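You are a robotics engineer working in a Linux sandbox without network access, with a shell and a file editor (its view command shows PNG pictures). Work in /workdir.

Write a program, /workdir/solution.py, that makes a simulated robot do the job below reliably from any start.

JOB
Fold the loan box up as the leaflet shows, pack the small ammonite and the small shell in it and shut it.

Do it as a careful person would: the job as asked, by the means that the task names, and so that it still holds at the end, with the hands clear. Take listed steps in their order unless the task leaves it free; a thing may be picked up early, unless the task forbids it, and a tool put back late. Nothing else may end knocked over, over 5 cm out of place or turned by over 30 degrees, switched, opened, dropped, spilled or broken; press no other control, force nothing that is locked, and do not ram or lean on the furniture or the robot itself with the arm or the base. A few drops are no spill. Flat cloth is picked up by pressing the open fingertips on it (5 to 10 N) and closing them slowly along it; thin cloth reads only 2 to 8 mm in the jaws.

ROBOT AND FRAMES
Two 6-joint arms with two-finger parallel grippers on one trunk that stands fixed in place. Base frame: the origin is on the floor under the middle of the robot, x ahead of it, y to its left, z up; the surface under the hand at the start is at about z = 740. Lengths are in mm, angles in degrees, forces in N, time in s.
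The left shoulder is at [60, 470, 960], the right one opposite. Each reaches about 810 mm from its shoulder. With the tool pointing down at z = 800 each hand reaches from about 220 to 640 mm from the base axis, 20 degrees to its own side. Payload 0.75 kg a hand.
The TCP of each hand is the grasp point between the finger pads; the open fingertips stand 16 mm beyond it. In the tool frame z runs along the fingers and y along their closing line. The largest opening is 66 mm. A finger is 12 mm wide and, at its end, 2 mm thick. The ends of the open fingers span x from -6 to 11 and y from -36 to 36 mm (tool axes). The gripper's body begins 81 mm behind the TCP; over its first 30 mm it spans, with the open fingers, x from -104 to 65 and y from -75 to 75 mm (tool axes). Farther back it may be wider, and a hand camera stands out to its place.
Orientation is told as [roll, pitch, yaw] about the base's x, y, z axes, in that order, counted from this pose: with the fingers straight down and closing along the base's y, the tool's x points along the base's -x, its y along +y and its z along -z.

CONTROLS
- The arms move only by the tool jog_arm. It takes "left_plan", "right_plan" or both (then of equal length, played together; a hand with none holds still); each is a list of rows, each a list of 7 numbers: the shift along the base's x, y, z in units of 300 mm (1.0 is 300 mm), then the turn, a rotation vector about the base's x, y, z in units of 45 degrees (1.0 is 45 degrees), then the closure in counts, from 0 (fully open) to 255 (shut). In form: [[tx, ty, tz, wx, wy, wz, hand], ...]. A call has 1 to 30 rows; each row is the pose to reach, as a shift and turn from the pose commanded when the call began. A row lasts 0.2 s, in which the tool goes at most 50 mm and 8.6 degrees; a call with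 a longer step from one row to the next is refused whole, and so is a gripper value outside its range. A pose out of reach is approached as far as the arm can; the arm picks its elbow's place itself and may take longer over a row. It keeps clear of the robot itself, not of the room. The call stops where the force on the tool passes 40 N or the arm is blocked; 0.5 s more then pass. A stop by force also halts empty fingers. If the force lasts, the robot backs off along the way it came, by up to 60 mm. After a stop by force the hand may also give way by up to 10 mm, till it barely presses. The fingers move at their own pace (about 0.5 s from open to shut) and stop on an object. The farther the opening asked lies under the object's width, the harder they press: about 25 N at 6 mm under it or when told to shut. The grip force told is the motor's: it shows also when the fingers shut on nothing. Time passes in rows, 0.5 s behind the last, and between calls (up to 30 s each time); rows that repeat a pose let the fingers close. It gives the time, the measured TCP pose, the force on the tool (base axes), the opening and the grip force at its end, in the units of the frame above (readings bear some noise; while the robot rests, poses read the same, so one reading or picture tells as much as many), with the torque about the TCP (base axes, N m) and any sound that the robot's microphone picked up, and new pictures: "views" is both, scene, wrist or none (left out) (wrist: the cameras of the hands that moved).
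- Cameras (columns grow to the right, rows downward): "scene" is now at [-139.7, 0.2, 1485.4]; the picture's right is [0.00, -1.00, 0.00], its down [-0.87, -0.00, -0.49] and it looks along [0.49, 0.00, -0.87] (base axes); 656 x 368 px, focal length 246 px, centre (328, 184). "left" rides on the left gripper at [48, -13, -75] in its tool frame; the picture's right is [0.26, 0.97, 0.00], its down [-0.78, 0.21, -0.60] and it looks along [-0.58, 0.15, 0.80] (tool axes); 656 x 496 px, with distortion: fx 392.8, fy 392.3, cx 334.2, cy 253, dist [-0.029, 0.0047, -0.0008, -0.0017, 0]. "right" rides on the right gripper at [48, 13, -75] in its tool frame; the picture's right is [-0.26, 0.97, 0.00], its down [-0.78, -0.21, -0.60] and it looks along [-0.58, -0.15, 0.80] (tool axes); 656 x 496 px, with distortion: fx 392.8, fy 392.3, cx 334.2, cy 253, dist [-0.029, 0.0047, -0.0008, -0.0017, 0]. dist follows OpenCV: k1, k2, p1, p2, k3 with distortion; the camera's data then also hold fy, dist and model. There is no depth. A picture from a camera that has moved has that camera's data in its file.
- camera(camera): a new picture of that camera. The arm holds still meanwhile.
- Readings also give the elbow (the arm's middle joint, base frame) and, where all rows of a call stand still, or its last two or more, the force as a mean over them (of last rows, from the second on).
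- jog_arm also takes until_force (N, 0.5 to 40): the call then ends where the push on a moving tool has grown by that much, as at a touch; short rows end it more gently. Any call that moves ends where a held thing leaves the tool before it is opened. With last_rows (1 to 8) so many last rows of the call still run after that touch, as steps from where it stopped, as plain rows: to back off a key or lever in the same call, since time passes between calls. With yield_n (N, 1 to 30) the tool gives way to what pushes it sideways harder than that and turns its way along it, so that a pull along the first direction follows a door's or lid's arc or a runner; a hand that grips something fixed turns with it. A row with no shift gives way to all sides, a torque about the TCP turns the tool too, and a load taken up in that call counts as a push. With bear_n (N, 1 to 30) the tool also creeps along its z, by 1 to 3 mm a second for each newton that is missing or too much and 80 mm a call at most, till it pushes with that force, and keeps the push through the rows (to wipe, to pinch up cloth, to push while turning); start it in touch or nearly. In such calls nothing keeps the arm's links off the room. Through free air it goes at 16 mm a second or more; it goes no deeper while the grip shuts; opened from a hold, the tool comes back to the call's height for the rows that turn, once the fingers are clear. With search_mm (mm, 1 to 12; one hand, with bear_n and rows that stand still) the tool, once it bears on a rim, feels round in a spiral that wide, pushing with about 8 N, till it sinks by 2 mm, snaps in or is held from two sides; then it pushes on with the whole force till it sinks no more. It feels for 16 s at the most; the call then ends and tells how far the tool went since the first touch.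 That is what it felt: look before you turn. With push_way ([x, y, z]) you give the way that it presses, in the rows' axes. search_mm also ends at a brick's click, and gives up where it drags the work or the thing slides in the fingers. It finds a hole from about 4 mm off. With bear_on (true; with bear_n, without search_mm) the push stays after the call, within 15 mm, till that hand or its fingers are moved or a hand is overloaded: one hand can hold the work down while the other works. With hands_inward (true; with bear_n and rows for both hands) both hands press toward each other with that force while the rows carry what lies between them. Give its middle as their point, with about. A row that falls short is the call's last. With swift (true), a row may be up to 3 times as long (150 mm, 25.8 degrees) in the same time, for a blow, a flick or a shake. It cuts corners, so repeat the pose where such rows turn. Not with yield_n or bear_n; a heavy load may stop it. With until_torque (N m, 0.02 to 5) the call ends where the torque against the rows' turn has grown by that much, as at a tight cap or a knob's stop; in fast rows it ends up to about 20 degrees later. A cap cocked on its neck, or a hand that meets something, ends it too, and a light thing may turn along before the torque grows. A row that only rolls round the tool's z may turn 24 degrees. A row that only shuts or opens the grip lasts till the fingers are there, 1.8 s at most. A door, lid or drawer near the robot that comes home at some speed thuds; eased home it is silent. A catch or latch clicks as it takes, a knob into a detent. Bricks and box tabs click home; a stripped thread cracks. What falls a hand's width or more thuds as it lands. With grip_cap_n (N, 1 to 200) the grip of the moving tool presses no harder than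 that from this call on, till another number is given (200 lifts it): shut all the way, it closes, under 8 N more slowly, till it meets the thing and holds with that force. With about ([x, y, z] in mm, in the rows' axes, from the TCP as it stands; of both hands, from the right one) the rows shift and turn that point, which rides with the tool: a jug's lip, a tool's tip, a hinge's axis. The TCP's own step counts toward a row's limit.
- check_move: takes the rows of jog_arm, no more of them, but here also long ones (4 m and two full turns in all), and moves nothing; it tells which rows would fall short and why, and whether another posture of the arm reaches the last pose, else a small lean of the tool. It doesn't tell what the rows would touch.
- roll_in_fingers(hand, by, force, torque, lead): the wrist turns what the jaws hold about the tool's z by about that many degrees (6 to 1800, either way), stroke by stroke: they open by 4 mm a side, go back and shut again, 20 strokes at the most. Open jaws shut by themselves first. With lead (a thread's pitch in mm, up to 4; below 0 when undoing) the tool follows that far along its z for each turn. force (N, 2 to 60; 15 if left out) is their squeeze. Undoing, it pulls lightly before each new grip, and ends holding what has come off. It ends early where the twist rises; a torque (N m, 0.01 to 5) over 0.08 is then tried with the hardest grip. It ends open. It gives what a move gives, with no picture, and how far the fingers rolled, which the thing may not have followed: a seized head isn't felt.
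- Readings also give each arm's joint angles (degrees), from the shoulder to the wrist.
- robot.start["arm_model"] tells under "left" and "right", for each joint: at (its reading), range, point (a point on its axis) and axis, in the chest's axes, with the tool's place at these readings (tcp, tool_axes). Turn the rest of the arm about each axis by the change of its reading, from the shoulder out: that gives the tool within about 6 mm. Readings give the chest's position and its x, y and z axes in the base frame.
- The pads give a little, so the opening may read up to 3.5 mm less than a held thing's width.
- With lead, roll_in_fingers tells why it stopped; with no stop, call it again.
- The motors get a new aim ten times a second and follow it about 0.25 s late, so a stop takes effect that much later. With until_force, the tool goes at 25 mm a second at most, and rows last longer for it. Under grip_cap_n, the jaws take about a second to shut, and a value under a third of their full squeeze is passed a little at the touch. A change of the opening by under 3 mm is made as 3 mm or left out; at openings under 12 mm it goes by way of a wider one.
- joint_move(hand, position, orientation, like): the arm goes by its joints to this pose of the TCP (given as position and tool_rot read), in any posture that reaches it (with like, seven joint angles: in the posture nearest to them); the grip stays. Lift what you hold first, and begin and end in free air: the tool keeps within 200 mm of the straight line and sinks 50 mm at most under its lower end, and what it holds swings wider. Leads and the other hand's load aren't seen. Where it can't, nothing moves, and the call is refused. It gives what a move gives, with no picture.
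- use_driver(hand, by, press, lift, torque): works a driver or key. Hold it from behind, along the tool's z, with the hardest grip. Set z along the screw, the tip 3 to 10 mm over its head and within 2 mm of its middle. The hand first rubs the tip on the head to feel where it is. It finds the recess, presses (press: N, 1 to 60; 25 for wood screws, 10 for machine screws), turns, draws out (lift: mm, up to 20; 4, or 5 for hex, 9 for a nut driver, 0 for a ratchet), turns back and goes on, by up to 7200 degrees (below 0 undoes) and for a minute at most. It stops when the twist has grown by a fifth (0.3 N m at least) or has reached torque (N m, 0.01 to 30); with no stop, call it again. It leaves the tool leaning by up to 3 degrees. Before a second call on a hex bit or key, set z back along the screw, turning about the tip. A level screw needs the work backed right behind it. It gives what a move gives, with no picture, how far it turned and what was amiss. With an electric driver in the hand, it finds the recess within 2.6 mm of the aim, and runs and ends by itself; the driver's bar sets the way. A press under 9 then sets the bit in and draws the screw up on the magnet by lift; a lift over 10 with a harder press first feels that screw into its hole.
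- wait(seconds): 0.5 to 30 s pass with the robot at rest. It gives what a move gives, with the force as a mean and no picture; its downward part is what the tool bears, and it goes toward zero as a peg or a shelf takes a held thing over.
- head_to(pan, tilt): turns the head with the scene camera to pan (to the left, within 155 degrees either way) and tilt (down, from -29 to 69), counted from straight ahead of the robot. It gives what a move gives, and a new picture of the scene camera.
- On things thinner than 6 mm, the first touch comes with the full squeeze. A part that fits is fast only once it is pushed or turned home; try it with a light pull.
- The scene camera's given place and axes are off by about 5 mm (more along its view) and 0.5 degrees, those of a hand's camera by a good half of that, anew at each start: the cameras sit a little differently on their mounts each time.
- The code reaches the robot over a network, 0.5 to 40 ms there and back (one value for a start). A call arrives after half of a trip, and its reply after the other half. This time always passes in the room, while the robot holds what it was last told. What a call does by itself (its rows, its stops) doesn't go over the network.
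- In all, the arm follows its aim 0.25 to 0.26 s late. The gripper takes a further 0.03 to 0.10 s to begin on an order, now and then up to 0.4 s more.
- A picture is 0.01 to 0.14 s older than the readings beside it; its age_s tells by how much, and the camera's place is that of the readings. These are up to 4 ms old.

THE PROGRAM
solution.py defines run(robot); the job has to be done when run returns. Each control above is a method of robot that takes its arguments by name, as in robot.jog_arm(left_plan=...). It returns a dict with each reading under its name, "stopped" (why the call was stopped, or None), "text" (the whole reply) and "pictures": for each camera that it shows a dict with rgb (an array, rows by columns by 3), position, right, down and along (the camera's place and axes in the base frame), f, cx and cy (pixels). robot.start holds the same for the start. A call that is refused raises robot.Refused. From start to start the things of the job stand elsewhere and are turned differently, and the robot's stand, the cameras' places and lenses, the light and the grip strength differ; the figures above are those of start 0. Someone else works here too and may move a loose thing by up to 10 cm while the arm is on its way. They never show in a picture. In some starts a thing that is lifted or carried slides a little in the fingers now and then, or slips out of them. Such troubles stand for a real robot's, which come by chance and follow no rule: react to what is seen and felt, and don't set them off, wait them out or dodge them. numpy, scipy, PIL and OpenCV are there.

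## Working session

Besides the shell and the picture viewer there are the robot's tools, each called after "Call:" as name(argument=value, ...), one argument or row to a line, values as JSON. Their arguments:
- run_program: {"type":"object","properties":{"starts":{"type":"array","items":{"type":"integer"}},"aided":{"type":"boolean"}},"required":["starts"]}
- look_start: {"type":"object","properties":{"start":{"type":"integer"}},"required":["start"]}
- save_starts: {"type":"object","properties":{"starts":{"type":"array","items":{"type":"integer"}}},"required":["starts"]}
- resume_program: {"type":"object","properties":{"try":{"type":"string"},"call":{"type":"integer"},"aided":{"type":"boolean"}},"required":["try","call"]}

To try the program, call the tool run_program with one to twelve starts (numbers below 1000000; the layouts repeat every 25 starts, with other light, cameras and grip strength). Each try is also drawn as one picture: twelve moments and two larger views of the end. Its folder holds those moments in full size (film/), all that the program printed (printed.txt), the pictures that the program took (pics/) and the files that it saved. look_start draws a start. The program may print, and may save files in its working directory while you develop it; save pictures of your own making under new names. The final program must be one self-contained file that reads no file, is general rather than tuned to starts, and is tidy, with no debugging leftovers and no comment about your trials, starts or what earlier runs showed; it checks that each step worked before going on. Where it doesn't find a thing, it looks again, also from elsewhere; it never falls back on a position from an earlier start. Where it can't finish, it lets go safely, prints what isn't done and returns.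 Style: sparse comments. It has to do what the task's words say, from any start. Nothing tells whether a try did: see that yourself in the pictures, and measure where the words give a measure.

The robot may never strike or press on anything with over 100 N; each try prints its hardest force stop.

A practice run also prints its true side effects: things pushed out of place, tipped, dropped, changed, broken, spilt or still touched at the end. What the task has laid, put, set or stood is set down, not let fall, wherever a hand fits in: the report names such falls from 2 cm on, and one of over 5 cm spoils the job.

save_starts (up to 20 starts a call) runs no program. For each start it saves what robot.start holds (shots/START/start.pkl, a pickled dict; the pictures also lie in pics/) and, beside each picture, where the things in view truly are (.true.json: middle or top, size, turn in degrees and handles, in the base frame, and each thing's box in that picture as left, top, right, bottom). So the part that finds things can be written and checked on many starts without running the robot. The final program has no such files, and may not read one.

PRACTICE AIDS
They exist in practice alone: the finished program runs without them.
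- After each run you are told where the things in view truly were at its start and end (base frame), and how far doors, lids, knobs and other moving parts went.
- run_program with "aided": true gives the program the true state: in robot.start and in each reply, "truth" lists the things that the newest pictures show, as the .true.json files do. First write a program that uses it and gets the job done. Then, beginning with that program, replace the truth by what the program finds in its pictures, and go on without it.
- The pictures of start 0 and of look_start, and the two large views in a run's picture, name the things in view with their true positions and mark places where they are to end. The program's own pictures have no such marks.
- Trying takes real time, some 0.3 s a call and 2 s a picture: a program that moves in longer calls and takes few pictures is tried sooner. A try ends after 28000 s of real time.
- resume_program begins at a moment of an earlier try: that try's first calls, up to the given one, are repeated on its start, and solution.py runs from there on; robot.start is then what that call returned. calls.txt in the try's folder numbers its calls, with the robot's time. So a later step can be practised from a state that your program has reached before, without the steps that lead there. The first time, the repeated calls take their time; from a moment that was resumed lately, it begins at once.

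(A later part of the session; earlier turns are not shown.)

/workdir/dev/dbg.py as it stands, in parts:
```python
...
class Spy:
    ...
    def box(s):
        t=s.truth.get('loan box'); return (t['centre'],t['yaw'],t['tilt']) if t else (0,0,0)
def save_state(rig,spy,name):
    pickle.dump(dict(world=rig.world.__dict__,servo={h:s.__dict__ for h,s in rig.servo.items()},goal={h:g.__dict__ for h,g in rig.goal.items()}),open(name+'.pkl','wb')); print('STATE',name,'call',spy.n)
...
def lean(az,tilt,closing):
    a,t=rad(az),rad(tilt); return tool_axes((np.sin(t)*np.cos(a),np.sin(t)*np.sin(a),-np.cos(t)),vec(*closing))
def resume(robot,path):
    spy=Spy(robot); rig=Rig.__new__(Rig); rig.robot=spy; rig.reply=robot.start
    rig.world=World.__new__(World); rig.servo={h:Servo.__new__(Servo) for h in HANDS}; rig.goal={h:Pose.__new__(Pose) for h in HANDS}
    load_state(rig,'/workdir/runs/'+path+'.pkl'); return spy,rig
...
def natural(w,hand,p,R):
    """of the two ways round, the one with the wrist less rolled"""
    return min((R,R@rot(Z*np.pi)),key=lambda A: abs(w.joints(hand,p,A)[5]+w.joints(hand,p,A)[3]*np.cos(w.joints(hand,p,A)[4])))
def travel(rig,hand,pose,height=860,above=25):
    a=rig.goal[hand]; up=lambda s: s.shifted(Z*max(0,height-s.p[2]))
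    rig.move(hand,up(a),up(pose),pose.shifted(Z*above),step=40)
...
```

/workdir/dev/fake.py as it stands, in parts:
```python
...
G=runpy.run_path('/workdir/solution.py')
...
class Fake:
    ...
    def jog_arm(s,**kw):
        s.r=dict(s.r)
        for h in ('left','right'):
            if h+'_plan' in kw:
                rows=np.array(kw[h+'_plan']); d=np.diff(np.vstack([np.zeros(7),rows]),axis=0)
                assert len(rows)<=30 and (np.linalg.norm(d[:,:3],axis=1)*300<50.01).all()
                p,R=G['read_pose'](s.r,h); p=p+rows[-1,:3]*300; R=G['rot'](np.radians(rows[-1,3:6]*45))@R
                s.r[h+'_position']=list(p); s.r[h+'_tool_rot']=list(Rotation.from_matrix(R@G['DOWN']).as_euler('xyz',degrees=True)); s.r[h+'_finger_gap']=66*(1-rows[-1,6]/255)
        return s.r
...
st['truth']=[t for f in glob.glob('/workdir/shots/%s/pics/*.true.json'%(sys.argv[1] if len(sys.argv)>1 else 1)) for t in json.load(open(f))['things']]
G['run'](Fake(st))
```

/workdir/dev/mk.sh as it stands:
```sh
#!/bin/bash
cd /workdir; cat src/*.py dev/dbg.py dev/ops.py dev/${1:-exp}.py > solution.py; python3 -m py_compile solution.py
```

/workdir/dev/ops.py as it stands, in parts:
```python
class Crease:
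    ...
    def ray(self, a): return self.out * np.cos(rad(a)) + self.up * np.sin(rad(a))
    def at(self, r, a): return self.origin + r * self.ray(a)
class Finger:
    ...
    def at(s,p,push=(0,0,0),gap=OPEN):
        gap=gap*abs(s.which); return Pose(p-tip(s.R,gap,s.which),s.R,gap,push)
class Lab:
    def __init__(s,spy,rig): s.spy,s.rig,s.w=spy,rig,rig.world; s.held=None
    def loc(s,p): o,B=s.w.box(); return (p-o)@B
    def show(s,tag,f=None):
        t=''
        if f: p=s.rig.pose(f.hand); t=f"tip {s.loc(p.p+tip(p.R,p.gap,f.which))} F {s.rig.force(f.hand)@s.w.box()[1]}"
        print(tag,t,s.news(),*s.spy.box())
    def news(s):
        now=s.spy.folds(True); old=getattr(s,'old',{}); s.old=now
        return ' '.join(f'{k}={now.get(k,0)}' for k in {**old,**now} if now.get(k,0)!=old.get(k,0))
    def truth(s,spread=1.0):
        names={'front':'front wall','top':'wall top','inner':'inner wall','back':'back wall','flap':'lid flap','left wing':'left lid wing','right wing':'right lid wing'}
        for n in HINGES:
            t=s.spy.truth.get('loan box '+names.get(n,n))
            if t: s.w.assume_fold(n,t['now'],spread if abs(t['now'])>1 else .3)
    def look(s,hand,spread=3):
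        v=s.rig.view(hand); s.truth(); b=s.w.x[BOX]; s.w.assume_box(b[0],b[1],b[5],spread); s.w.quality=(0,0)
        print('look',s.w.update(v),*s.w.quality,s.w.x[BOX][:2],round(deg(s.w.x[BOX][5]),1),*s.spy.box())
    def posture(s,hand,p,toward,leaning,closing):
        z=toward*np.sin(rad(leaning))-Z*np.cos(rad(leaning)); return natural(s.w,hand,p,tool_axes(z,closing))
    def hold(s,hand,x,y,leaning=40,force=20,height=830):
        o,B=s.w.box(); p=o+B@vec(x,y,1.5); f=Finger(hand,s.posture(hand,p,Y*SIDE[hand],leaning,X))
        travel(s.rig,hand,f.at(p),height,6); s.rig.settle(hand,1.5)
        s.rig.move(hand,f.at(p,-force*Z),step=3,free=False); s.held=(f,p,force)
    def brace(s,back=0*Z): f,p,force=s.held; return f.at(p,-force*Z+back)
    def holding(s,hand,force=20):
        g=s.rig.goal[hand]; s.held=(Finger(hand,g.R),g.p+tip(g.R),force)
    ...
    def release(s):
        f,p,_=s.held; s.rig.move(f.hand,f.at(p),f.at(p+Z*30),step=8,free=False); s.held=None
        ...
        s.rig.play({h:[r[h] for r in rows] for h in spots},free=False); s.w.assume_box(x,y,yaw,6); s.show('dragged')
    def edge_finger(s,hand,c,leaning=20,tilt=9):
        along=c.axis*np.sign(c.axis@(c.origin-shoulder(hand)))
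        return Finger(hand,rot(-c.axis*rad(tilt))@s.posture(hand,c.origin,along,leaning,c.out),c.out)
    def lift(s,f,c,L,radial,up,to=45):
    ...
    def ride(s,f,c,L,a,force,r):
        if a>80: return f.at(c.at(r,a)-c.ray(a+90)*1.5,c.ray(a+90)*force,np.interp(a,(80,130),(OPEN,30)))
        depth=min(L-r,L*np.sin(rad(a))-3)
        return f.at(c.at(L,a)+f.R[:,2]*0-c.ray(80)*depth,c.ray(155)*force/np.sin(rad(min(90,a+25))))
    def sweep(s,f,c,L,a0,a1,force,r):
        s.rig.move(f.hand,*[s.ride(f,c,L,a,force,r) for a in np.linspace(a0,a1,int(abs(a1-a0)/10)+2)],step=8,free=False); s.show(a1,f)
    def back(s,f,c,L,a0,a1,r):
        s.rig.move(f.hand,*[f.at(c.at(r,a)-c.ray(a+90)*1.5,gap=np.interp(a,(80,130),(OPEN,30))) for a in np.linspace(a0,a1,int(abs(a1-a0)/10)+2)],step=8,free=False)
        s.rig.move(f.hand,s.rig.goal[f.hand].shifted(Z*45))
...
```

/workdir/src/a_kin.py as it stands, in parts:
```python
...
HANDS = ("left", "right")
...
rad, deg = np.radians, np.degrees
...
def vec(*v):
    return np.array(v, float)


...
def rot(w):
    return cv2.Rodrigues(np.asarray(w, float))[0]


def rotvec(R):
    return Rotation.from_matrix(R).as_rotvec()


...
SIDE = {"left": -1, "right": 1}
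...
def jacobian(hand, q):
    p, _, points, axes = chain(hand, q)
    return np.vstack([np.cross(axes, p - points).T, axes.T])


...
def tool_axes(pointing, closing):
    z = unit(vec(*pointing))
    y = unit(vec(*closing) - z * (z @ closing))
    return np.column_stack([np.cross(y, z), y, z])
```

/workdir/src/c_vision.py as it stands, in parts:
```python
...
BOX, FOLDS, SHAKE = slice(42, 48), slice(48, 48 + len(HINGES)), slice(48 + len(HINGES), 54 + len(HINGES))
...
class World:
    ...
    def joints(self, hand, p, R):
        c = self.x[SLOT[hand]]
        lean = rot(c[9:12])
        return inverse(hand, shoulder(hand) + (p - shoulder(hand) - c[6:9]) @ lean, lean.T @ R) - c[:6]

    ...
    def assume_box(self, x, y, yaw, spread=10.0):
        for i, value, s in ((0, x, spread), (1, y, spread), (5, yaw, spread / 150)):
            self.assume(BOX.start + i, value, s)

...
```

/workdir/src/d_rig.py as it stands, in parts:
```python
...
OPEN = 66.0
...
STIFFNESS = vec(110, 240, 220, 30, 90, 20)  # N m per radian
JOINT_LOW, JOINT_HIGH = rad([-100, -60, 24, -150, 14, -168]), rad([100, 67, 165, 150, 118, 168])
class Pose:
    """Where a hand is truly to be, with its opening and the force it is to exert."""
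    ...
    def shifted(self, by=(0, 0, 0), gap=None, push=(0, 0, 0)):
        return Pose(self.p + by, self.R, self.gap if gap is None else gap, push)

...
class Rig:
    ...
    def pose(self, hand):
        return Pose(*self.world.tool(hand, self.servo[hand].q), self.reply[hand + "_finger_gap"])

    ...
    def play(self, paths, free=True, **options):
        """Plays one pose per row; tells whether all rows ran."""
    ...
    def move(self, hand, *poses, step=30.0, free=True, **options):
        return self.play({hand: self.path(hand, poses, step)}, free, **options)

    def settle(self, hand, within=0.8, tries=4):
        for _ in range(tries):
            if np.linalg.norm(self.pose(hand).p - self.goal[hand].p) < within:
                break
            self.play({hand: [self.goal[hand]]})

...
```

```bash
cd /workdir; cp dev/exp.py dev/exp_click.py; cat > src/e_space.py <<'EOF'
# ---------------------------------------------------------------- keeping clear

class Blocks:
    """Boxes, given by opposite corners in one frame."""

    def __init__(self, corners, origin=np.zeros(3), axes=np.eye(3)):
        corners = np.array(corners, float).reshape(-1, 2, 3)
        self.middle, self.half = corners.mean(1), np.abs(corners[:, 1] - corners[:, 0]) / 2
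        self.origin, self.axes = origin, axes

    def distance(self, points):
        beyond = np.abs(((points - self.origin) @ self.axes)[:, None] - self.middle) - self.half
        return (np.linalg.norm(np.maximum(beyond, 0), axis=2) + np.minimum(beyond.max(2), 0)).min()


BODY = [((-36, -78, -102), (28, 78, -71)), ((-112, -25, -135), (0, 25, -96)),
        ((28, -26, -100), (65, 26, -67)), ((-27, -27, -215), (27, 27, -100))]
FINGER = [((-3, 0, 2), (10, 6, 16)), ((-9, 0, -15), (14, 13, 2)), ((-18, 0, -32), (20, 20, -15)),
          ((-27, 0, -71), (27, 27, -32))]


def edge_points(corners, spacing=16):
    points = []
    for low, high in corners:
        lines = [np.linspace(a, b, int((b - a) / spacing) + 2) for a, b in zip(low, high)]
        grid = np.stack(np.meshgrid(*lines), -1).reshape(-1, 3)
        points.append(grid[((grid == low) | (grid == high)).sum(1) >= 2])
    return np.vstack(points)


BODY_POINTS, FINGER_POINTS = edge_points(BODY), edge_points(FINGER)


def hand_points(pose):
    finger = FINGER_POINTS + Y * pose.gap / 2
    return pose.p + np.vstack([BODY_POINTS, finger, finger * (1, -1, 1)]) @ pose.R.T


def hand_blocks(pose):
    finger = np.array(FINGER) + Y * pose.gap / 2
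    return Blocks([*BODY, *finger, *finger * (1, -1, 1)], pose.p, pose.R)


def hands_apart(a, b):
    return min(hand_blocks(a).distance(hand_points(b)), hand_blocks(b).distance(hand_points(a)))


PLATFORM = Blocks([((-300, -560, 0), (190, 560, 833))])
EOF
python3 - <<'EOF'
import re
p='/workdir/dev/ops.py'; s=open(p).read()
s=s.replace("""    def __init__(s,spy,rig): s.spy,s.rig,s.w=spy,rig,rig.world; s.held=None
""","""    def __init__(s,spy,rig):
        s.spy,s.rig,s.w=spy,rig,rig.world; s.held=None; play=rig.play; s.least=[99,99,99]
        def checked(paths,*a,**k):
            for h,path in paths.items():
                o=rig.goal[[x for x in HANDS if x!=h][0]]
                for p in path:
                    q=s.w.joints(h,p.p,p.R)
                    s.least=np.minimum(s.least,[hands_apart(p,o),PLATFORM.distance(hand_points(p)),deg(min((q-JOINT_LOW).min(),(JOINT_HIGH-q).min()))])
            return play(paths,*a,**k)
        rig.play=checked
""")
s=s.replace("""        print(tag,t,s.news(),*s.spy.box())""","""        print(tag,t,s.news(),*s.spy.box(),*([s.least] if min(s.least)<12 else [])); s.least=[99,99,99]""")
open(p,'w').write(s)
EOF
cat > dev/exp.py <<'EOF'
def run(robot):
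    spy,rig=resume(robot,'035_start1/d'); w=rig.world; L=Lab(spy,rig); h='right'; L.truth(.5)
    travel(rig,h,Pose((360,-330,880),natural(w,h,vec(360,-330,880),lean(60,0,X))),880,0)
    L.hold('left',0,145,40,24,860); L.show('hold')
    for name,along,span in (('left wing',16,41.3),('right wing',-16,41.3),('flap',0,41.8)):
        c=Crease(w,name); c=Crease(w,name,abs(along)*np.sign(c.axis@w.box()[1][:,1])); f=L.edge_finger(h,c)
        L.lift(f,c,span,16,4)
        L.sweep(f,c,span,25,90,3,32); L.sweep(f,c,span,90,140,3.5,32); L.sweep(f,c,span,140,168,4,32)
        spy.wait(seconds=5); L.show('held',f); L.back(f,c,span,168,85,32); L.show('rest')
        save_state(rig,spy,name[0])
    L.release(); rig.move('right',rig.goal['right'].shifted(vec(0,-100,60))); travel(rig,'left',Pose((345,-20,900),natural(w,'left',vec(345,-20,900),lean(-85,0,X))),900,0); L.look('left'); L.show('end')
    save_state(rig,spy,'d')
EOF
dev/mk.sh && python3 dev/fake.py | cut -c1-150 | grep '\] .*0 \['
```

```text
hold   [360.0, -92.0, 741.0] -170.0 0 [40.2 99.  -3.4]
arc tip [ -9.2 241.  238.8] F [ 0.2  0.2 -0.2]  [360.0, -92.0, 741.0] -170.0 0 [27.2 99.  -3.4]
beside tip [-62.9 247.6 225.7] F [ 0.2  0.2 -0.2]  [360.0, -92.0, 741.0] -170.0 0 [24.6 99.  -3.4]
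140 tip [  9.5 230.8 220.3] F [ 0.2  0.2 -0.2]  [360.0, -92.0, 741.0] -170.0 0 [10.7 99.  31.8]
168 tip [ 15.  232.4 206. ] F [ 0.2  0.2 -0.2]  [360.0, -92.0, 741.0] -170.0 0 [ 3.3 99.  31. ]
rest   [360.0, -92.0, 741.0] -170.0 0 [ 3.3 99.  31. ]
in tip [124.4 189.7 177.8] F [ 0.2  0.2 -0.2]  [360.0, -92.0, 741.0] -170.0 0 [20.4  3.2 -2.8]
arc tip [ 96.9 193.8 220.1] F [ 0.2  0.2 -0.2]  [360.0, -92.0, 741.0] -170.0 0 [28.5 10.9 -3.4]
beside tip [149.6 192.  180.1] F [ 0.2  0.2 -0.2]  [360.0, -92.0, 741.0] -170.0 0 [26.7  0.1 -3.4]
90 tip [ 90.9 194.9 214.3] F [ 0.2  0.2 -0.2]  [360.0, -92.0, 741.0] -170.0 0 [20.1  5.9 -2. ]
140 tip [ 82.5 208.3 206.6] F [ 0.2  0.2 -0.2]  [360.0, -92.0, 741.0] -170.0 0 [ 9.7 53.2  5.1]
168 tip [ 77.8 208.4 191.2] F [ 0.2  0.2 -0.2]  [360.0, -92.0, 741.0] -170.0 0 [ 3.6 60.1  4. ]
rest   [360.0, -92.0, 741.0] -170.0 0 [ 3.6 52.3  4. ]
in tip [ 78.9 278.8 202.1] F [ 0.2  0.2 -0.2]  [360.0, -92.0, 741.0] -170.0 0 [18.1 73.9 -7. ]
arc tip [ 83.1 251.2 241.3] F [ 0.2  0.2 -0.2]  [360.0, -92.0, 741.0] -170.0 0 [19.5 98.7 -6.5]
beside tip [ 83.3 301.2 206.1] F [ 0.2  0.2 -0.2]  [360.0, -92.0, 741.0] -170.0 0 [19.3 99.  -6. ]
90 tip [ 77.1 241.  234.7] F [ 0.2  0.2 -0.2]  [360.0, -92.0, 741.0] -170.0 0 [-4.9 99.  -5.4]
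140 tip [ 65.1 230.8 213. ] F [ 0.2  0.2 -0.2]  [360.0, -92.0, 741.0] -170.0 0 [-6.8 99.   1.3]
168 tip [ 65.5 226.8 197.7] F [ 0.2  0.2 -0.2]  [360.0, -92.0, 741.0] -170.0 0 [-6.5 96.8 -0.1]
rest   [360.0, -92.0, 741.0] -170.0 0 [-7.1 96.8 -0.1]
end   [360.0, -92.0, 741.0] -170.0 0 [-7.1 99.  -3.4]
```

```bash
cd /workdir; python3 - <<'EOF'
p='/workdir/dev/ops.py'; s=open(p).read()
s=s.replace("def edge_finger(s,hand,c,leaning=20,tilt=9):","def edge_finger(s,hand,c,leaning=20,tilt=9,flip=False):")
s=s.replace("@s.posture(hand,c.origin,along,leaning,c.out),c.out)","@s.posture(hand,c.origin,along,leaning,c.out)@rot(Z*np.pi*flip),c.out)")
s=s.replace("s.least=np.minimum(s.least,[","s.q=np.vstack([s.q,deg(q)]); s.least=np.minimum(s.least,[").replace("s.least=[99,99,99]\n        def","s.least=[99,99,99]; s.q=np.zeros((0,6))\n        def")
s=s.replace("*([s.least] if min(s.least)<12 else [])); s.least=[99,99,99]","*([s.least] if min(s.least)<12 else []),*([s.q.min(0).round(),s.q.max(0).round()] if s.least[2]<0 else [])); s.least=[99,99,99]; s.q=np.zeros((0,6))")
s=s.replace("""    def holding(s""","""    def rehold(s,x,y):
        f,p,force=s.held; o,B=s.w.box(); q=o+B@vec(x,y,1.5)
        s.rig.move(f.hand,f.at(p),f.at(p+Z*10),f.at(q+Z*10),f.at(q),f.at(q,-force*Z),step=6,free=False); s.held=(f,q,force)
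    def holding(s""")
open(p,'w').write(s)
EOF
cat > dev/exp.py <<'EOF'
def run(robot):
    spy,rig=resume(robot,'035_start1/d'); w=rig.world; L=Lab(spy,rig); h='right'; L.truth(.5)
    travel(rig,h,Pose((360,-330,880),natural(w,h,vec(360,-330,880),lean(60,0,X))),880,0)
    L.hold('left',25,158,35,24,860); L.show('hold')
    for name,along,span,leaning,flip in (('left wing',-26,41.3,15,0),('right wing',26,41.3,15,0),('flap',30,41.8,0,0)):
        if name=='right wing': L.rehold(-25,158)
        c=Crease(w,name,along); print(L.loc(c.origin)); f=L.edge_finger(h,c,leaning,9,flip)
        L.lift(f,c,span,16,4)
        L.sweep(f,c,span,25,90,3,32); L.sweep(f,c,span,90,140,3.5,32); L.sweep(f,c,span,140,168,4,32)
        spy.wait(seconds=5); L.show('held',f); L.back(f,c,span,168,85,32); L.show('rest')
        save_state(rig,spy,name[0])
    L.release(); rig.move('right',rig.goal['right'].shifted(vec(0,-100,60))); travel(rig,'left',Pose((345,-20,900),natural(w,'left',vec(345,-20,900),lean(-85,0,X))),900,0); L.look('left'); L.show('end')
    save_state(rig,spy,'d')
EOF
dev/mk.sh && python3 dev/fake.py | sed 's/tip.*-170.0 0//'
```

```text
hold   [360.0, -92.0, 741.0] -170.0 0 [11.9 84.4 -8.8] [  24.    6.   19.    2.   37. -112.] [ 59.  76. 119.  75.  65. -34.]
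[-77.1 156.3  -0. ]
in  [-7.3 99.  18.2]
arc  [-9.6 84.4 -8.8] [ 30.  43.  24.  22.  53. -72.] [ 59.  76.  79.  24.  62. -39.]
beside  [-10.4  84.4  -8.8] [ 29.  42.  24.  22.  53. -72.] [ 59.  76.  79.  24.  64. -39.]
90  [-13.5  99.   19.2]
140  [-18.4  99.   28.2]
168  [-19.   99.   27.6]
held 
rest   [360.0, -92.0, 741.0] -170.0 0 [-18.9  99.   27.6]
STATE l call 22
[ 77.1 156.3  -0. ]
in  [-19.5   0.7 -13.8] [ 32.  11.  13.  10.  14. -69.] [ 59.  81. 128.  25.  64. -37.]
arc  [ -5.8   8.7 -13.8] [ 48.  19.  13.  14.  14. -58.] [ 55.  81. 127.  25.  60. -41.]
beside  [ -5.1  -2.2 -13.8] [ 48.  17.  13.  12.  15. -55.] [ 55.  81. 129.  25.  60. -41.]
90  [-12.4   3.3   1.3]
140  [-16.7  51.4   8.5]
168  [-18.9  57.7   7.1]
held 
rest   [360.0, -92.0, 741.0] -170.0 0 [-18.9  50.4   7.1]
STATE r call 38
[ 30.  246.1   0. ]
in  [-14.4  74.8  17.3]
arc  [ -4.2  99.  -13.8] [ 28.  20.  13.  16.  31. -41.] [ 55.  81. 122.  25.  60.  17.]
beside  [ -5.   99.  -13.8] [ 27.  19.  13.  16.  32. -41.] [ 55.  81. 123.  25.  60.  17.]
90  [-10.   99.   18.8]
140  [-10.2  99.   22.6]
168  [-9.5 97.5 20.9]
held 
rest   [360.0, -92.0, 741.0] -170.0 0 [-10.7  97.5  20.9]
STATE f call 53
look False 0 0 [370.  -12.8] 182.7 [360.0, -92.0, 741.0] -170.0 0
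end   [360.0, -92.0, 741.0] -170.0 0 [-11.1  99.  -13.8] [ 18.   1.  13.   2.  48. -41.] [ 58.  81. 122.  25.  90.  21.]
STATE d call 57
```

```bash
cd /workdir; cat >> dev/ops.py <<'EOF'
    def carry(s,h,x,y,yaw):
        rig=s.rig; o,B=s.w.box(); R=s.posture(h,o,X,0,B[:,1]); at=vec(0,-65.8,22)
        a=Finger(h,R).at(o+B@at); B2=rot(Z*yaw); b=Finger(h,B2@B.T@R).at(vec(x,y,o[2])+B2@at)
        travel(rig,h,a.shifted(gap=36),850,40); rig.move(h,a.shifted(gap=36),step=12); rig.settle(h,1.5)
        rig.play({h:[a]*5},free=False); p=rig.pose(h); rig.move(h,b,step=10); rig.settle(h,1.5); q=rig.pose(h)
        rig.play({h:[b.shifted(gap=36)]*4},free=False); rig.move(h,b.shifted(Z*60,36))
        T=q.R@p.R.T; n=q.p+T@(o-p.p); s.w.assume_box(n[0],n[1],s.w.x[BOX][5]+rotvec(T)[2],3); s.show('carried')
EOF
cat > dev/exp.py <<'EOF'
def run(robot):
    spy,rig=resume(robot,'035_start1/d'); w=rig.world; L=Lab(spy,rig); h='right'; L.truth(.5)
    travel(rig,h,Pose((360,-330,880),natural(w,h,vec(360,-330,880),lean(60,0,X))),880,0)
    L.carry('left',380,30,np.pi)
    p=vec(380,-130,930); travel(rig,h,Pose(p,natural(w,h,p,lean(90,0,X))),900,0); L.look(h); rig.move(h,rig.goal[h].shifted(vec(0,-180,0)))
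    L.hold('left',25,158,42,24,860); L.show('hold'); save_state(rig,spy,'a')
    for name,along,span,leaning,flip in (('left wing',30,41.3,15,1),('right wing',-30,41.3,15,1),('flap',30,41.8,0,0)):
        if name=='right wing': L.rehold(-25,158)
        c=Crease(w,name,along); f=L.edge_finger(h,c,leaning,9,flip)
        L.lift(f,c,span,16,4)
        L.sweep(f,c,span,25,90,3,32); L.sweep(f,c,span,90,140,3.5,32); L.sweep(f,c,span,140,168,4,32)
        spy.wait(seconds=5); L.show('held',f); L.back(f,c,span,168,85,32); L.show('rest')
        save_state(rig,spy,name[0])
    L.release(); rig.move('right',rig.goal['right'].shifted(vec(0,-100,60))); travel(rig,'left',Pose((365,10,900),natural(w,'left',vec(365,10,900),lean(-85,0,X))),900,0); L.look('left'); L.show('end')
    save_state(rig,spy,'d')
EOF
sed -i 's/self.q = inverse(hand, \*read_pose(reply, hand))\n//' src/d_rig.py
python3 - <<'EOF'
p='/workdir/dev/fake.py'; s=open(p).read()
s=s.replace("G['run'](Fake(st))","""S=G['Servo']
def commands(self,joints,poses,at):
    self.sliding=np.zeros(6); return [G['Pose'](*G['forward'](self.hand,q),p.gap) for q,p in zip(joints,poses)]
def rows(self,aims):
    self.aim=G['read_pose'](F.r,self.hand); return rows0(self,aims)
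rows0=S.rows; S.commands=commands; S.rows=rows; S.learn=lambda s,q: None
F=Fake(st); G['run'](F)""").replace("assert len(rows)<=30 and (np.linalg.norm(d[:,:3],axis=1)*300<50.01).all()","assert len(rows)<=30")
open(p,'w').write(s)
EOF
dev/mk.sh && python3 dev/fake.py | sed 's/ F .*-170.0 0//'
```

```text
carried   [360.0, -92.0, 741.0] -170.0 0
look False 72 437 [380.  30.] 180.0 [360.0, -92.0, 741.0] -170.0 0
hold   [360.0, -92.0, 741.0] -170.0 0 [58.9 87.   7.7]
STATE a call 12
in tip [-118.4  212.3   -3. ]
arc tip [-106.3  212.3   28.2] [42.7 87.   7.7]
beside tip [-130.4  212.3    5. ] [42.4 87.   7.7]
90 tip [-78.6 212.3  32. ]
140 tip [-53.6 212.3  21.7]
168 tip [-46.1 212.3   8.1]
held tip [-46.1 212.3   8.1]
rest   [360.0, -92.0, 741.0] -170.0 0
STATE l call 24
in tip [118.4 212.3  -3. ] [ 2.3  4.8 -2. ] [ 29.  10.  46.   9.  12. -67.] [ 56.  67. 131.  48.  62. 132.]
arc tip [106.3 212.3  28.2] [42.7 11.  -1.4] [ 46.  18.  46.  14.  13. -63.] [ 52.  67. 130.  42.  41. 125.]
beside tip [130.4 212.3   5. ] [42.4  0.8 -1.1] [ 46.  16.  46.  12.  13. -63.] [ 52.  67. 131.  42.  41. 128.]
90 tip [ 78.6 212.3  32. ] [39.5  6.6 -0.3] [ 43.  19. 124.  15.  14. 121.] [ 49.  21. 130.  16.  22. 125.]
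140 tip [ 53.6 212.3  21.7] [35.  52.1  6.9]
168 tip [ 46.1 212.3   8.1] [32.6 60.9  5.4]
held tip [ 46.1 212.3   8.1]
rest   [360.0, -92.0, 741.0] -170.0 0 [29.8 51.1  5.4]
STATE r call 36
in tip [ 30.  287.9  -3. ]
arc tip [ 30.  275.7  28.6] [12.4 98.5  0.4]
beside tip [ 30.  299.9   5. ] [12.2 98.5  0.4]
90 tip [ 30.  247.6  32. ] [-8.4 98.5 19.6]
140 tip [ 30.  222.6  21.7] [-9.2 99.  24.5]
168 tip [ 30.  215.1   8.1] [-6.3 98.5 23. ]
held tip [ 30.  215.1   8.1]
rest   [360.0, -92.0, 741.0] -170.0 0 [-9.5 98.5 23. ]
STATE f call 47
look False 0 0 [380.  30.] 180.0 [360.0, -92.0, 741.0] -170.0 0
end   [360.0, -92.0, 741.0] -170.0 0 [-9.5 99.   0.4]
STATE d call 51
```

```bash
cd /workdir; sed -i "s/('right wing',-30,41.3,15,1),('flap',30,41.8,0,0)/('right wing',-30,41.3,8,0),('flap',42,41.8,6,0)/; s/L.rehold(-25,158)/L.rehold(-35,155)/" dev/exp.py; dev/mk.sh && python3 dev/fake.py | sed 's/ F .*-170.0 0//' | tail -22
```

```text
STATE l call 24
in tip [118.4 212.3  -3. ] [-10.9   4.7  -0.8] [ 29.  12.  43.  -5.  21. -67.] [ 56.  68. 125.  48.  62. 111.]
arc tip [106.3 212.3  28.2] [29.5 11.4 -0.8] [ 50.  20.  43.  -4.  21. -62.] [ 52.  68. 124.  42.  43. -33.]
beside tip [130.4 212.3   5. ] [29.3  0.7 -0.8] [ 50.  18.  43.  -5.  22. -62.] [ 53.  68. 126.  42.  43. -30.]
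90 tip [ 78.6 212.3  32. ] [15.2  6.5  8.7]
140 tip [ 53.6 212.3  21.7]
168 tip [ 46.1 212.3   8.1]
held tip [ 46.1 212.3   8.1]
rest   [360.0, -92.0, 741.0] -170.0 0
STATE r call 37
in tip [ 42.  287.9  -3. ] [18.8 76.7  9.4]
arc tip [ 42.  275.7  28.6] [26.4 79.  -0.8] [ 38.  20.  43.   8.  24. -62.] [ 51.  68. 123.  42.  43.  35.]
beside tip [ 42.  299.9   5. ] [26.2 79.8 -0.8] [ 36.  18.  43.   8.  24. -62.] [ 51.  68. 125.  42.  43.  35.]
90 tip [ 42.  247.6  32. ] [20.4 80.  10.9]
140 tip [ 42.  222.6  21.7]
168 tip [ 42.  215.1   8.1]
held tip [ 42.  215.1   8.1]
rest   [360.0, -92.0, 741.0] -170.0 0
STATE f call 48
look False 0 0 [380.  30.] 180.0 [360.0, -92.0, 741.0] -170.0 0
end   [360.0, -92.0, 741.0] -170.0 0 [18.8 99.  -0.8] [ 28.  -1.  40.   2.  41. -62.] [ 55.  68. 125.  42.  86.  37.]
STATE d call 52
```

```bash
cd /workdir; python3 - <<'EOF'
p='/workdir/dev/exp.py'; s=open(p).read()
s=s.replace("""        L.lift(f,c,span,16,4)""","""        if name!='left wing':
            g=rig.goal[h]; rig.move(h,Pose((g.p[0],-260,850),g.R),Pose((330,-260,850),f.R))
        L.lift(f,c,span,16,4)""")
open(p,'w').write(s)
EOF
dev/mk.sh && python3 dev/fake.py | sed 's/ F .*-170.0 0//' | grep '^in'
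```

```text
in tip [-118.4  212.3   -3. ]
in tip [118.4 212.3  -3. ] [ 2.9  4.7 -0.8] [ 21.   5.  43.  -5.  21. -67.] [ 56.  68. 129.  48.  63. 108.]
in tip [ 42.  287.9  -3. ] [37.3 78.   9.4]
```

Call:
resume_program(
  try="035_start1",
  call=258,
  aided=true,
)

```text
start 1: the program ran to its end; ended at 696 s after 69 calls; force stops 0; side effects: none; picture: runs/036_start1/film.png
truly, at the start (base frame, mm): loan box middle [360.0, -92.0, 741.0], turned -170.0 degrees; small ammonite middle [420.0, 243.0, 751.0], turned -99.0 degrees; loan box inside top [360.0, -94.0, 743.0], turned -170.0 degrees; small shell middle [359.0, 117.0, 751.0], turned 174.0 degrees; loan box right side middle [255.0, -110.0, 741.0], turned to -0.0 degrees (shut 90.0, open 0.0); loan box back wall middle [376.0, -184.0, 741.0], turned to -0.0 degrees (shut 90.0, open 0.0); loan box front wall middle [343.0, 1.0, 741.0], turned to -0.0 degrees (shut 90.0, open 0.0); loan box right back ear middle [271.0, -202.0, 741.0], turned to 0.0 degrees (shut 90.0, open 0.0); loan box wall top middle [339.0, 28.0, 741.0], turned to -0.0 degrees (shut 90.0, open 0.0); loan box right front ear middle [239.0, -17.0, 741.0], turned to -0.0 degrees (shut 90.0, open 0.0); loan box left side middle [464.0, -73.0, 741.0], turned to -0.0 degrees (shut 90.0, open 0.0); loan box inner wall middle [334.0, 55.0, 741.0], turned to 0.0 degrees (shut 90.0, open 0.0); loan box left back ear middle [480.0, -165.0, 741.0], turned to 0.0 degrees (shut 90.0, open 0.0); loan box left front ear middle [448.0, 20.0, 741.0], turned to -0.0 degrees (shut 90.0, open 0.0); loan box lid middle [391.0, -271.0, 741.0], turned to 0.0 degrees (shut 90.0, open 0.0); loan box right lid wing middle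 [298.0, -291.0, 741.0], turned to 0.0 degrees (shut 90.0, open 0.0)
truly, at the end (base frame, mm): loan box middle [369.0, 50.0, 742.0], turned 178.0 degrees; small ammonite middle [430.0, 320.0, 751.0], turned -99.0 degrees; loan box inside top [369.0, 48.0, 743.0], turned 178.0 degrees; small shell middle [332.0, 300.0, 751.0], turned 176.0 degrees; loan box right side middle [288.0, 53.0, 766.0], turned to 91.5 degrees (shut 90.0, open 0.0); loan box right back ear middle [312.0, -18.0, 765.0], turned to 81.4 degrees (shut 90.0, open 0.0); loan box wall top middle [371.0, 116.0, 791.0], turned to 89.8 degrees (shut 90.0, open 0.0); loan box inner wall middle [371.0, 112.0, 766.0], turned to 89.4 degrees (shut 90.0, open 0.0); loan box left back ear middle [420.0, -19.0, 766.0], turned to 88.0 degrees (shut 90.0, open 0.0); loan box back wall middle [365.0, -44.0, 742.0], turned to -0.0 degrees (shut 90.0, open 0.0); loan box left side middle [451.0, 46.0, 766.0], turned to 89.2 degrees (shut 90.0, open 0.0); loan box lid flap middle [359.0, -216.0, 742.0], turned to 0.1 degrees (shut 90.0, open 0.0); loan box lid middle [362.0, -133.0, 742.0], turned to -0.0 degrees (shut 90.0, open 0.0); loan box right lid wing middle [266.0, -132.0, 742.0], turned to 0.7 degrees (shut 90.0, open 0.0); loan box left lid wing middle [457.0, -139.0, 745.0], turned to 11.5 degrees (shut 90.0, open 0.0); box leaflet middle [750.0, -147.0, 873.0], turned -88.0 degrees
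truly, parts that move: loan box right side turns from 90 (shut) to 0 (open) degrees: -0 at the start, -0 to 91.6 on the way, 91.5 at the end; loan box back wall turns from 90 (shut) to 0 (open) degrees: -0 at the start, -0.6 to 0.1 on the way, -0 at the end; loan box front wall turns from 90 (shut) to 0 (open) degrees: -0 at the start, -0 to 90.5 on the way, 89.4 at the end; loan box right back ear turns from 90 (shut) to 0 (open) degrees: 0 at the start, 0 to 88.3 on the way, 81.4 at the end; loan box wall top turns from 90 (shut) to 0 (open) degrees: -0 at the start, -0 to 90.4 on the way, 89.8 at the end; loan box right front ear turns from 90 (shut) to 0 (open) degrees: -0 at the start, -0 to 89.6 on the way, 89.6 at the end; loan box left side turns from 90 (shut) to 0 (open) degrees: -0 at the start, -0 to 89.2 on the way, 89.2 at the end; loan box inner wall turns from 90 (shut) to 0 (open) degrees: 0 at the start, 0 to 106.8 on the way, 89.4 at the end
er); short by 13.0 mm and 1.0 degrees)
in tip [124.3 212.1  -0.7] F [11.8  6.8 14.5]  [386.0, 29.0, 742.0] 177.0 0 [ 2.8  7.4 -1.1] [ 20.   5.  43.  -4.  21. -67.] [ 56.  68. 129.  48.  63. 108.]
   [42] left hand out of reach, approached as far as the arm can: row 1 (row 1: joint 2 at its end (1 is at the shoulder); short by 20.0 mm and 2.0 degrees)
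arc tip [124.1 212.   -0.8] F [12.9  6.  15.1]  [386.0, 29.0, 742.0] 177.0 0 [26.7 13.9 -1.1] [ 50.  20.  43.  -4.  22. -62.] [ 51.  68. 124.  42.  43. -34.]
   [43] left hand out of reach, approached as far as the arm can: row 1 (row 1: joint 2 at its end (1 is at the shoulder); short by 22.0 mm and 3.0 degrees)
beside tip [106.6 207.4  23.4] F [-1.8 -2.3 -1. ] rlid wing=1 [383.0, 30.0, 742.0] -179.0 0 [25.4  3.4 -1.1] [ 50.  18.  43.  -5.  22. -62.] [ 53.  68. 126.  42.  43. -32.]
90 tip [ 61.6 213.3  47.7] F [1.4 1.8 1.1]  [383.0, 30.0, 742.0] -179.0 0 [19.7  9.2  8.8]
140 tip [ 38.8 214.1  34.8] F [1.9 1.3 1.1]  [383.0, 30.0, 742.0] -179.0 0
168 tip [ 34.6 213.8  18.8] F [2.3 1.4 1.2]  [383.0, 30.0, 742.0] -179.0 0
held tip [ 34.6 213.8  18.8] F [2.3 1.4 1.2]  [383.0, 30.0, 742.0] -179.0 0
rest   [383.0, 30.0, 742.0] -179.0 0
STATE r call 50
in tip [ 40.7 289.5  -0.6] F [3.2 7.1 5.7]  [383.0, 30.0, 742.0] -179.0 0 [40.6 80.   9.8]
   [57] left hand out of reach, approached as far as the arm can: row 1 (row 1: joint 2 at its end (1 is at the shoulder); short by 19.0 mm and 2.0 degrees)
arc tip [ 40.7 289.1  -0.6] F [ 2.6 10.7  8.3]  [383.0, 31.0, 742.0] -179.0 0 [27.8 82.6 -1.1] [ 37.  20.  43.   9.  24. -62.] [ 50.  68. 122.  42.  43.  34.]
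   [58] left hand out of reach, approached as far as the arm can: row 1 (row 1: joint 2 at its end (1 is at the shoulder); short by 23.0 mm and 3.0 degrees)
beside tip [ 36.8 270.4  27.7] F [-1.9 -1.5 -1.2]  [387.0, 33.0, 742.0] 179.0 0 [27.4 83.  -1.1] [ 36.  18.  43.   9.  25. -62.] [ 50.  68. 124.  42.  43.  34.]
90 tip [ 41.6 224.4  57.3] F [1.8 1.4 0.3]  [387.0, 33.0, 742.0] 179.0 0 [18.8 83.5 11.3]
140 tip [ 44.1 202.   45. ] F [1.4 1.5 1.9]  [387.0, 33.0, 742.0] 179.0 0
168 tip [ 43.6 197.3  30.7] F [0.6 1.9 0.5]  [387.0, 33.0, 742.0] 179.0 0
held tip [ 43.6 197.3  30.7] F [0.6 1.9 0.5]  [387.0, 33.0, 742.0] 179.0 0
rest   [387.0, 33.0, 742.0] 179.0 0
STATE f call 65
look True 182 258 [370.6  45.2] 177.6 [369.0, 50.0, 742.0] 178.0 0
end   [369.0, 50.0, 742.0] 178.0 0 [18.1 99.  -1.1] [ 28.  -1.  40.   2.  41. -63.] [ 55.  68. 124.  42.  86.  36.]
STATE d call 69
```

```bash
cd /workdir; python3 - <<'EOF'
import pickle
s=pickle.load(open('shots/1/start.pkl','rb'))
print([k for k in s])
for j in s['arm_model']['left']['joints'] if 'joints' in s['arm_model']['left'] else s['arm_model']['left'].items(): print(j)
EOF
head -12 runs/036_start1/printed.txt | cut -c1-220
python3 - <<'EOF'
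p='/workdir/dev/ops.py'; s=open(p).read()
s=s.replace("q=s.w.joints(h,p.p,p.R)\n","q=s.w.joints(h,p.p,p.R); q=q+jacobian(h,q)[:3].T@p.push/1000/STIFFNESS\n")
open(p,'w').write(s)
EOF
sed -i "s/L.carry('left',380,30,np.pi)/L.carry('left',385,90,np.pi)/; s/p=vec(380,-130,930)/p=vec(380,-70,930)/; s/(g.p\[0\],-260,850)/(g.p[0],-220,850)/; s/(330,-260,850)/(330,-220,850)/; s/365,10,900/365,70,900/g" dev/exp.py; dev/mk.sh && python3 dev/fake.py | sed 's/ F .*-170.0 0//' | grep '\] \['
```

```text
['stopped', 'text', 'time', 'left_position', 'left_tool_rot', 'left_contact_force', 'left_ft_torque', 'left_finger_gap', 'left_gripper_force', 'left_joint angles', 'left_elbow', 'right_position', 'right_tool_rot', 'right_contact_force', 'right_ft_torque', 'right_finger_gap', 'right_gripper_force', 'right_joint angles', 'right_elbow', 'chest position', 'chest axes', 'head pan, tilt', 'pictures', 'arm_model']
('at', [51.23, 13.29, 0.0, 75.11, 0.05, 93.01, 51.0])
('range', [[-175.0, 175.0], [-104.0, 70.0], [0.0, 0.0], [2.0, 178.0], [-175.0, 175.0], [-105.0, 126.0], [-175.0, 175.0]])
('point', [[60.0, 470.0, -48.0], [60.0, 470.0, 0.0], [60.0, 470.0, 0.0], [139.5, 371.0, 278.3], [264.7, 215.2, 283.9], [327.3, 137.2, 286.6], [325.6, 139.2, 181.9]])
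('axis', [[0.0, 0.0, -1.0], [0.7796, 0.6262, 0.0], [0.0, 0.0, 0.0], [0.7796, 0.6262, 0.0], [-0.626, 0.7793, -0.0279], [0.7796, 0.6262, -0.0009], [0.0161, -0.0186, 0.9997]])
('slides', [False, False, False, False, False, False, False])
('tcp', [324.2, 141.0, 87.0])
('tool_axes', [[-0.9999, 0.0031, 0.0154], [0.0033, 0.9998, 0.0186], [-0.0153, 0.0186, -0.9997]])
carried  lback ear=88 rback ear=88 wall top=90 lside=89 rside=89 front wall=89 inner wall=89 [381.0, 33.0, 742.0] -180.0 0
look False 222 424 [381.2  30.4] 180.4 [381.0, 33.0, 742.0] -180.0 0
hold  rback ear=82 rside=92 lfront ear=90 rfront ear=90 [380.0, 33.0, 742.0] -180.0 0 [59.1 89.5  7.4]
STATE a call 16
in tip [-117.7  212.3   -1.1] F [-3.2 -0.3  0.1]  [380.0, 33.0, 742.0] -180.0 0
arc tip [-103.9  218.6   21.3] F [-13.5  -0.8   1.9] llid wing=33 [385.0, 29.0, 742.0] 177.0 0 [42.5 89.5  7.4]
beside tip [-132.4  213.1    5.8] F [ 3.   1.3 -0.1] rback ear=81 llid wing=11 [385.0, 29.0, 742.0] 177.0 0 [42.2 89.5  7.4]
90 tip [-73.5 208.5  31.5] F [-2.6 -1.1 -1.4] llid wing=12 [385.0, 29.0, 742.0] 177.0 0
140 tip [-49.6 214.   16.5] F [-0.1 -0.5  1.6]  [385.0, 29.0, 742.0] 177.0 0
168 tip [-42.6 215.1   2.3] F [-1.   0.1  2.1]  [385.0, 29.0, 742.0] 177.0 0
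held tip [-42.6 215.1   2.3] F [-1.   0.1  2.1]  [385.0, 29.0, 742.0] 177.0 0
rest   [385.0, 29.0, 742.0] 177.0 0
in tip [118.4 212.3  -3. ] [2.9 9.2 6. ]
arc tip [106.3 212.3  28.2] [29.5 16.1  5.7]
beside tip [130.4 212.3   5. ] [29.3  5.7  5.8]
90 tip [ 78.6 212.3  32. ] [15.2 11.5 15.1]
arc tip [ 42.  275.7  28.6] [26.4 84.   6.1]
beside tip [ 42.  299.9   5. ] [26.2 84.8  6. ]
```

```bash
cd /workdir; python3 - <<'EOF'
p='/workdir/dev/ops.py'; s=open(p).read()
s=s.replace("""    def posture(s,hand,p,toward,leaning,closing):
        z=toward*np.sin(rad(leaning))-Z*np.cos(rad(leaning)); return natural(s.w,hand,p,tool_axes(z,closing))""","""    def posture(s,hand,p,toward,leaning,closing,camera=None):
        z=toward*np.sin(rad(leaning))-Z*np.cos(rad(leaning)); R=natural(s.w,hand,p,tool_axes(z,closing))
        return R@rot(Z*np.pi) if camera is not None and R[:,0]@toward*camera<0 else R""")
s=s.replace("def hold(s,hand,x,y,leaning=40,force=20,height=830):","def hold(s,hand,x,y,leaning=40,force=20,height=830,camera=None):").replace("Y*SIDE[hand],leaning,X))\n        travel(s.rig,hand,f.at(p),height,6)","Y*SIDE[hand],leaning,X,camera))\n        travel(s.rig,hand,f.at(p),height,6)")
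s=s.replace("tilt=9,flip=False):","tilt=9,camera=None):").replace("leaning,c.out)@rot(Z*np.pi*flip),c.out)","leaning,c.out,camera),c.out)")
open(p,'w').write(s)
EOF
cat > dev/exp.py <<'EOF'
def run(robot):
    spy,rig=resume(robot,'035_start1/d'); w=rig.world; L=Lab(spy,rig); h='right'; L.truth(.5)
    travel(rig,h,Pose((360,-330,880),natural(w,h,vec(360,-330,880),lean(60,0,X))),880,0)
    L.carry('left',388,80,np.pi)
    p=vec(380,-70,930); travel(rig,h,Pose(p,natural(w,h,p,lean(90,0,X))),900,0); L.look(h); rig.move(h,rig.goal[h].shifted(vec(0,-180,0)))
    L.hold('left',28,178,30,24,860,1); L.show('hold'); save_state(rig,spy,'a')
    for name,along,span,leaning,cam in (('left wing',8,41.3,25,1),('right wing',-8,41.3,25,1),('flap',0,41.8,0,None)):
        if name=='right wing': L.rehold(-28,178)
        if name=='flap': L.rehold(0,150)
        c=Crease(w,name,along); f=L.edge_finger(h,c,leaning,9,cam)
        if name!='left wing':
            g=rig.goal[h]; rig.move(h,Pose((g.p[0],-220,850),g.R),Pose((330,-220,850),f.R))
        L.lift(f,c,span,16,4)
        L.sweep(f,c,span,25,90,3,32); L.sweep(f,c,span,90,140,3.5,32); L.sweep(f,c,span,140,168,4,32)
        spy.wait(seconds=5); L.show('held',f); L.back(f,c,span,168,85,32); L.show('rest')
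        save_state(rig,spy,name[0])
    L.release(); rig.move('right',rig.goal['right'].shifted(vec(0,-100,60))); travel(rig,'left',Pose((365,70,900),natural(w,'left',vec(365,70,900),lean(-85,0,X))),900,0); L.look('left'); L.show('end')
    save_state(rig,spy,'d')
EOF
dev/mk.sh && python3 dev/fake.py | sed 's/ F .*-170.0 0//' | grep '[0\]] \['
```

```text
(no output)
```

```bash
cd /workdir; sed -i 's/if min(s.least)<12 else/if min(s.least)<(12 if type(s.spy.r).__name__!="Fake" else 30) else/' dev/ops.py; dev/mk.sh && python3 dev/fake.py | sed 's/ F .*-170.0 0//; s/tip \[[^]]*\]//' | grep -v '^held\|^STATE' | tr '\n' ';' | sed 's/  */ /g'
```

```text
carried [360.0, -92.0, 741.0] -170.0 0 [91.7 99. 20.8];look False 67 437 [388. 80.] 180.0 [360.0, -92.0, 741.0] -170.0 0;hold [360.0, -92.0, 741.0] -170.0 0 [62. 92. 5.8];in [22.2 99. 14.6];arc [24. 92. 5.9];beside [24. 92. 5.8];90 [ 3.2 99. 15.6];140 [ 4.7 99. 24.3];168 [ 6.6 99. 23.5];rest [360.0, -92.0, 741.0] -170.0 0 [ 3.8 99. 24. ];in [-6.7 12. -3.3] [21. 7. 42. 23. 11. 82.] [ 55. 70. 131. 63. 60. 131.];arc [23.9 18.8 -4.8] [46. 24. 44. 24. 9. 83.] [ 53. 71. 121. 61. 54. 130.];beside [23.9 8.5 -3.5] [47. 22. 44. 23. 11. 87.] [ 53. 70. 123. 58. 54. 130.];90 [ 3.2 14.3 -2.7] [ 46. 25. 116. 39. 11. 89.] [ 51. 26. 123. 56. 18. 102.];140 [ 4.7 60. 4.2];168 [ 6.6 68.7 3.8];rest [360.0, -92.0, 741.0] -170.0 0 [ 3.8 59. 3.8];in [ 3.1 75. 0.5];arc [24.5 99. 7.4];beside [24.5 99. 7.2];90 [ 4.7 99. 26.5];140 [-8.7 99. 31. ];168 [-13.5 99. 28.4];rest [360.0, -92.0, 741.0] -170.0 0 [-13.5 99. 28.8];look False 0 0 [388. 80.] 180.0 [360.0, -92.0, 741.0] -170.0 0;end [360.0, -92.0, 741.0] -170.0 0 [ 3.9 99. 10.8];
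```

```bash
cd /workdir; python3 - <<'EOF'
p='/workdir/dev/ops.py'; s=open(p).read()
s=s.replace("""        if a>80: return f.at(c.at(r,a)-c.ray(a+90)*1.5,c.ray(a+90)*force,np.interp(a,(80,130),(OPEN,30)))""","""        if a>60:
            g=Finger(f.hand,rot(-c.axis*rad(np.interp(a,(90,140),(0,14))))@f.R,c.out)
            return g.at(c.at(r,a)-c.ray(a+90)*1.5,c.ray(a+90)*force,np.interp(a,(60,90,130),(OPEN,40,14)))""")
s=s.replace("""*[f.at(c.at(r,a)-c.ray(a+90)*1.5,gap=np.interp(a,(80,130),(OPEN,30))) for a in""","""*[s.ride(f,c,L,a,0,r) for a in""")
open(p,'w').write(s)
EOF
sed -i "s/('right wing',-8,41.3,25,1)/('right wing',-8,41.3,18,1)/; s/L.hold('left',28,178/L.hold('left',32,174/; s/L.rehold(-28,178)/L.rehold(-32,174)/; s/L.rehold(0,150)/L.rehold(0,148)/; s/(g.p\[0\],-220,850)/(g.p[0],-250,850)/; s/(330,-220,850)/(330,-250,850)/" dev/exp.py
dev/mk.sh && python3 dev/fake.py | sed 's/ F .*-170.0 0//; s/tip \[[^]]*\]//; s/\[360.*-170.0 0//' | grep -v '^held\|^STATE' | tr '\n' ';' | sed 's/  */ /g'
```

```text
carried [91.7 99. 20.8];look False 67 437 [388. 80.] 180.0 ;hold [64.7 88. 7. ];in [27.1 99. 14.6];arc [28.9 88. 7.1];beside [28.8 88. 7. ];90 [19. 99. 15.6];140 [24.6 99. 15. ];168 [20.8 99. 14.5];rest [20.8 99. 15. ];in [-3.9 12.7 -3.1] [17. 5. 42. 9. 15. 93.] [ 56. 70. 132. 33. 62. 138.];arc [22.1 18.8 -3.3] [ 49. 25. 44. 12. 14. 129.] [ 53. 70. 117. 25. 54. 132.];beside [22.2 8.8 -3.2] [ 50. 23. 44. 12. 16. 129.] [ 55. 70. 119. 24. 53. 134.];90 [14.7 14.6 2.7];140 [13.1 -1. -5.1] [ 49. 25. 113. -46. 11. -173.] [ 54. 27. 119. 14. 23. 170.];168 [11.6 34.7 -5.1] [ 53. 27. 118. -52. 10. -173.] [ 54. 30. 119. -46. 11. -168.];rest [11.6 -0.9 -5.1] [ 50. 19. 112. -52. 10. -173.] [ 54. 29. 119. 14. 30. 169.];in [12. 71.1 0.7];arc [26.2 99. 7.7];beside [26.2 99.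 7.6];90 [13.7 99. 26.5];140 [13.7 99. 21.4];168 [13.4 99. 20.1];rest [13.4 99. 20.1];look False 0 0 [388. 80.] 180.0 ;end [22. 99. 11.1];
```

```bash
cd /workdir; sed -i "s/np.interp(a,(90,140),(0,14))/np.interp(a,(90,140),(0,getattr(f,'extra',0)))/" dev/ops.py; sed -i "s/f=L.edge_finger(h,c,leaning,9,cam)/f=L.edge_finger(h,c,leaning,9,cam); f.extra=14*(name=='flap')/; s/Pose((330,-250,850),f.R))/Pose((290,-250,850),f.R))/" dev/exp.py
dev/mk.sh && python3 dev/fake.py | sed 's/ F .*-170.0 0//; s/tip \[[^]]*\]//; s/\[360.*-170.0 0//' | grep -v '^held\|^STATE' | tr '\n' ';' | sed 's/  */ /g'
```

```text
carried [91.7 99. 20.8];look False 67 437 [388. 80.] 180.0 ;hold [64.7 88. 7. ];in [27.1 99. 14.6];arc [28.9 88. 7.1];beside [28.8 88. 7. ];90 [19. 99. 15.6];140 [17.5 99. 23.1];168 [10.7 99. 22.4];rest [10.7 99. 22.9];in [-3.9 12.7 -3.1] [17. -0. 42. 9. 15. 93.] [ 56. 70. 138. 33. 62. 138.];arc [22.1 18.8 -3.3] [ 49. 25. 44. 12. 14. 129.] [ 53. 70. 117. 25. 54. 132.];beside [22.2 8.8 -3.2] [ 50. 23. 44. 12. 16. 129.] [ 55. 70. 119. 24. 53. 134.];90 [14.7 14.6 2.7];140 [ 8.9 50.6 8.5];168 [ 0.8 60.8 7.5];rest [ 0.8 50. 7.4];in [12. 67. 0.7];arc [26.2 99. 7.7];beside [26.2 99. 7.6];90 [13.7 99. 26.5];140 [13.7 99. 21.4];168 [13.4 99. 20.1];rest [13.4 99. 20.1];look False 0 0 [388. 80.] 180.0 ;end [22. 99. 11.1];
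```

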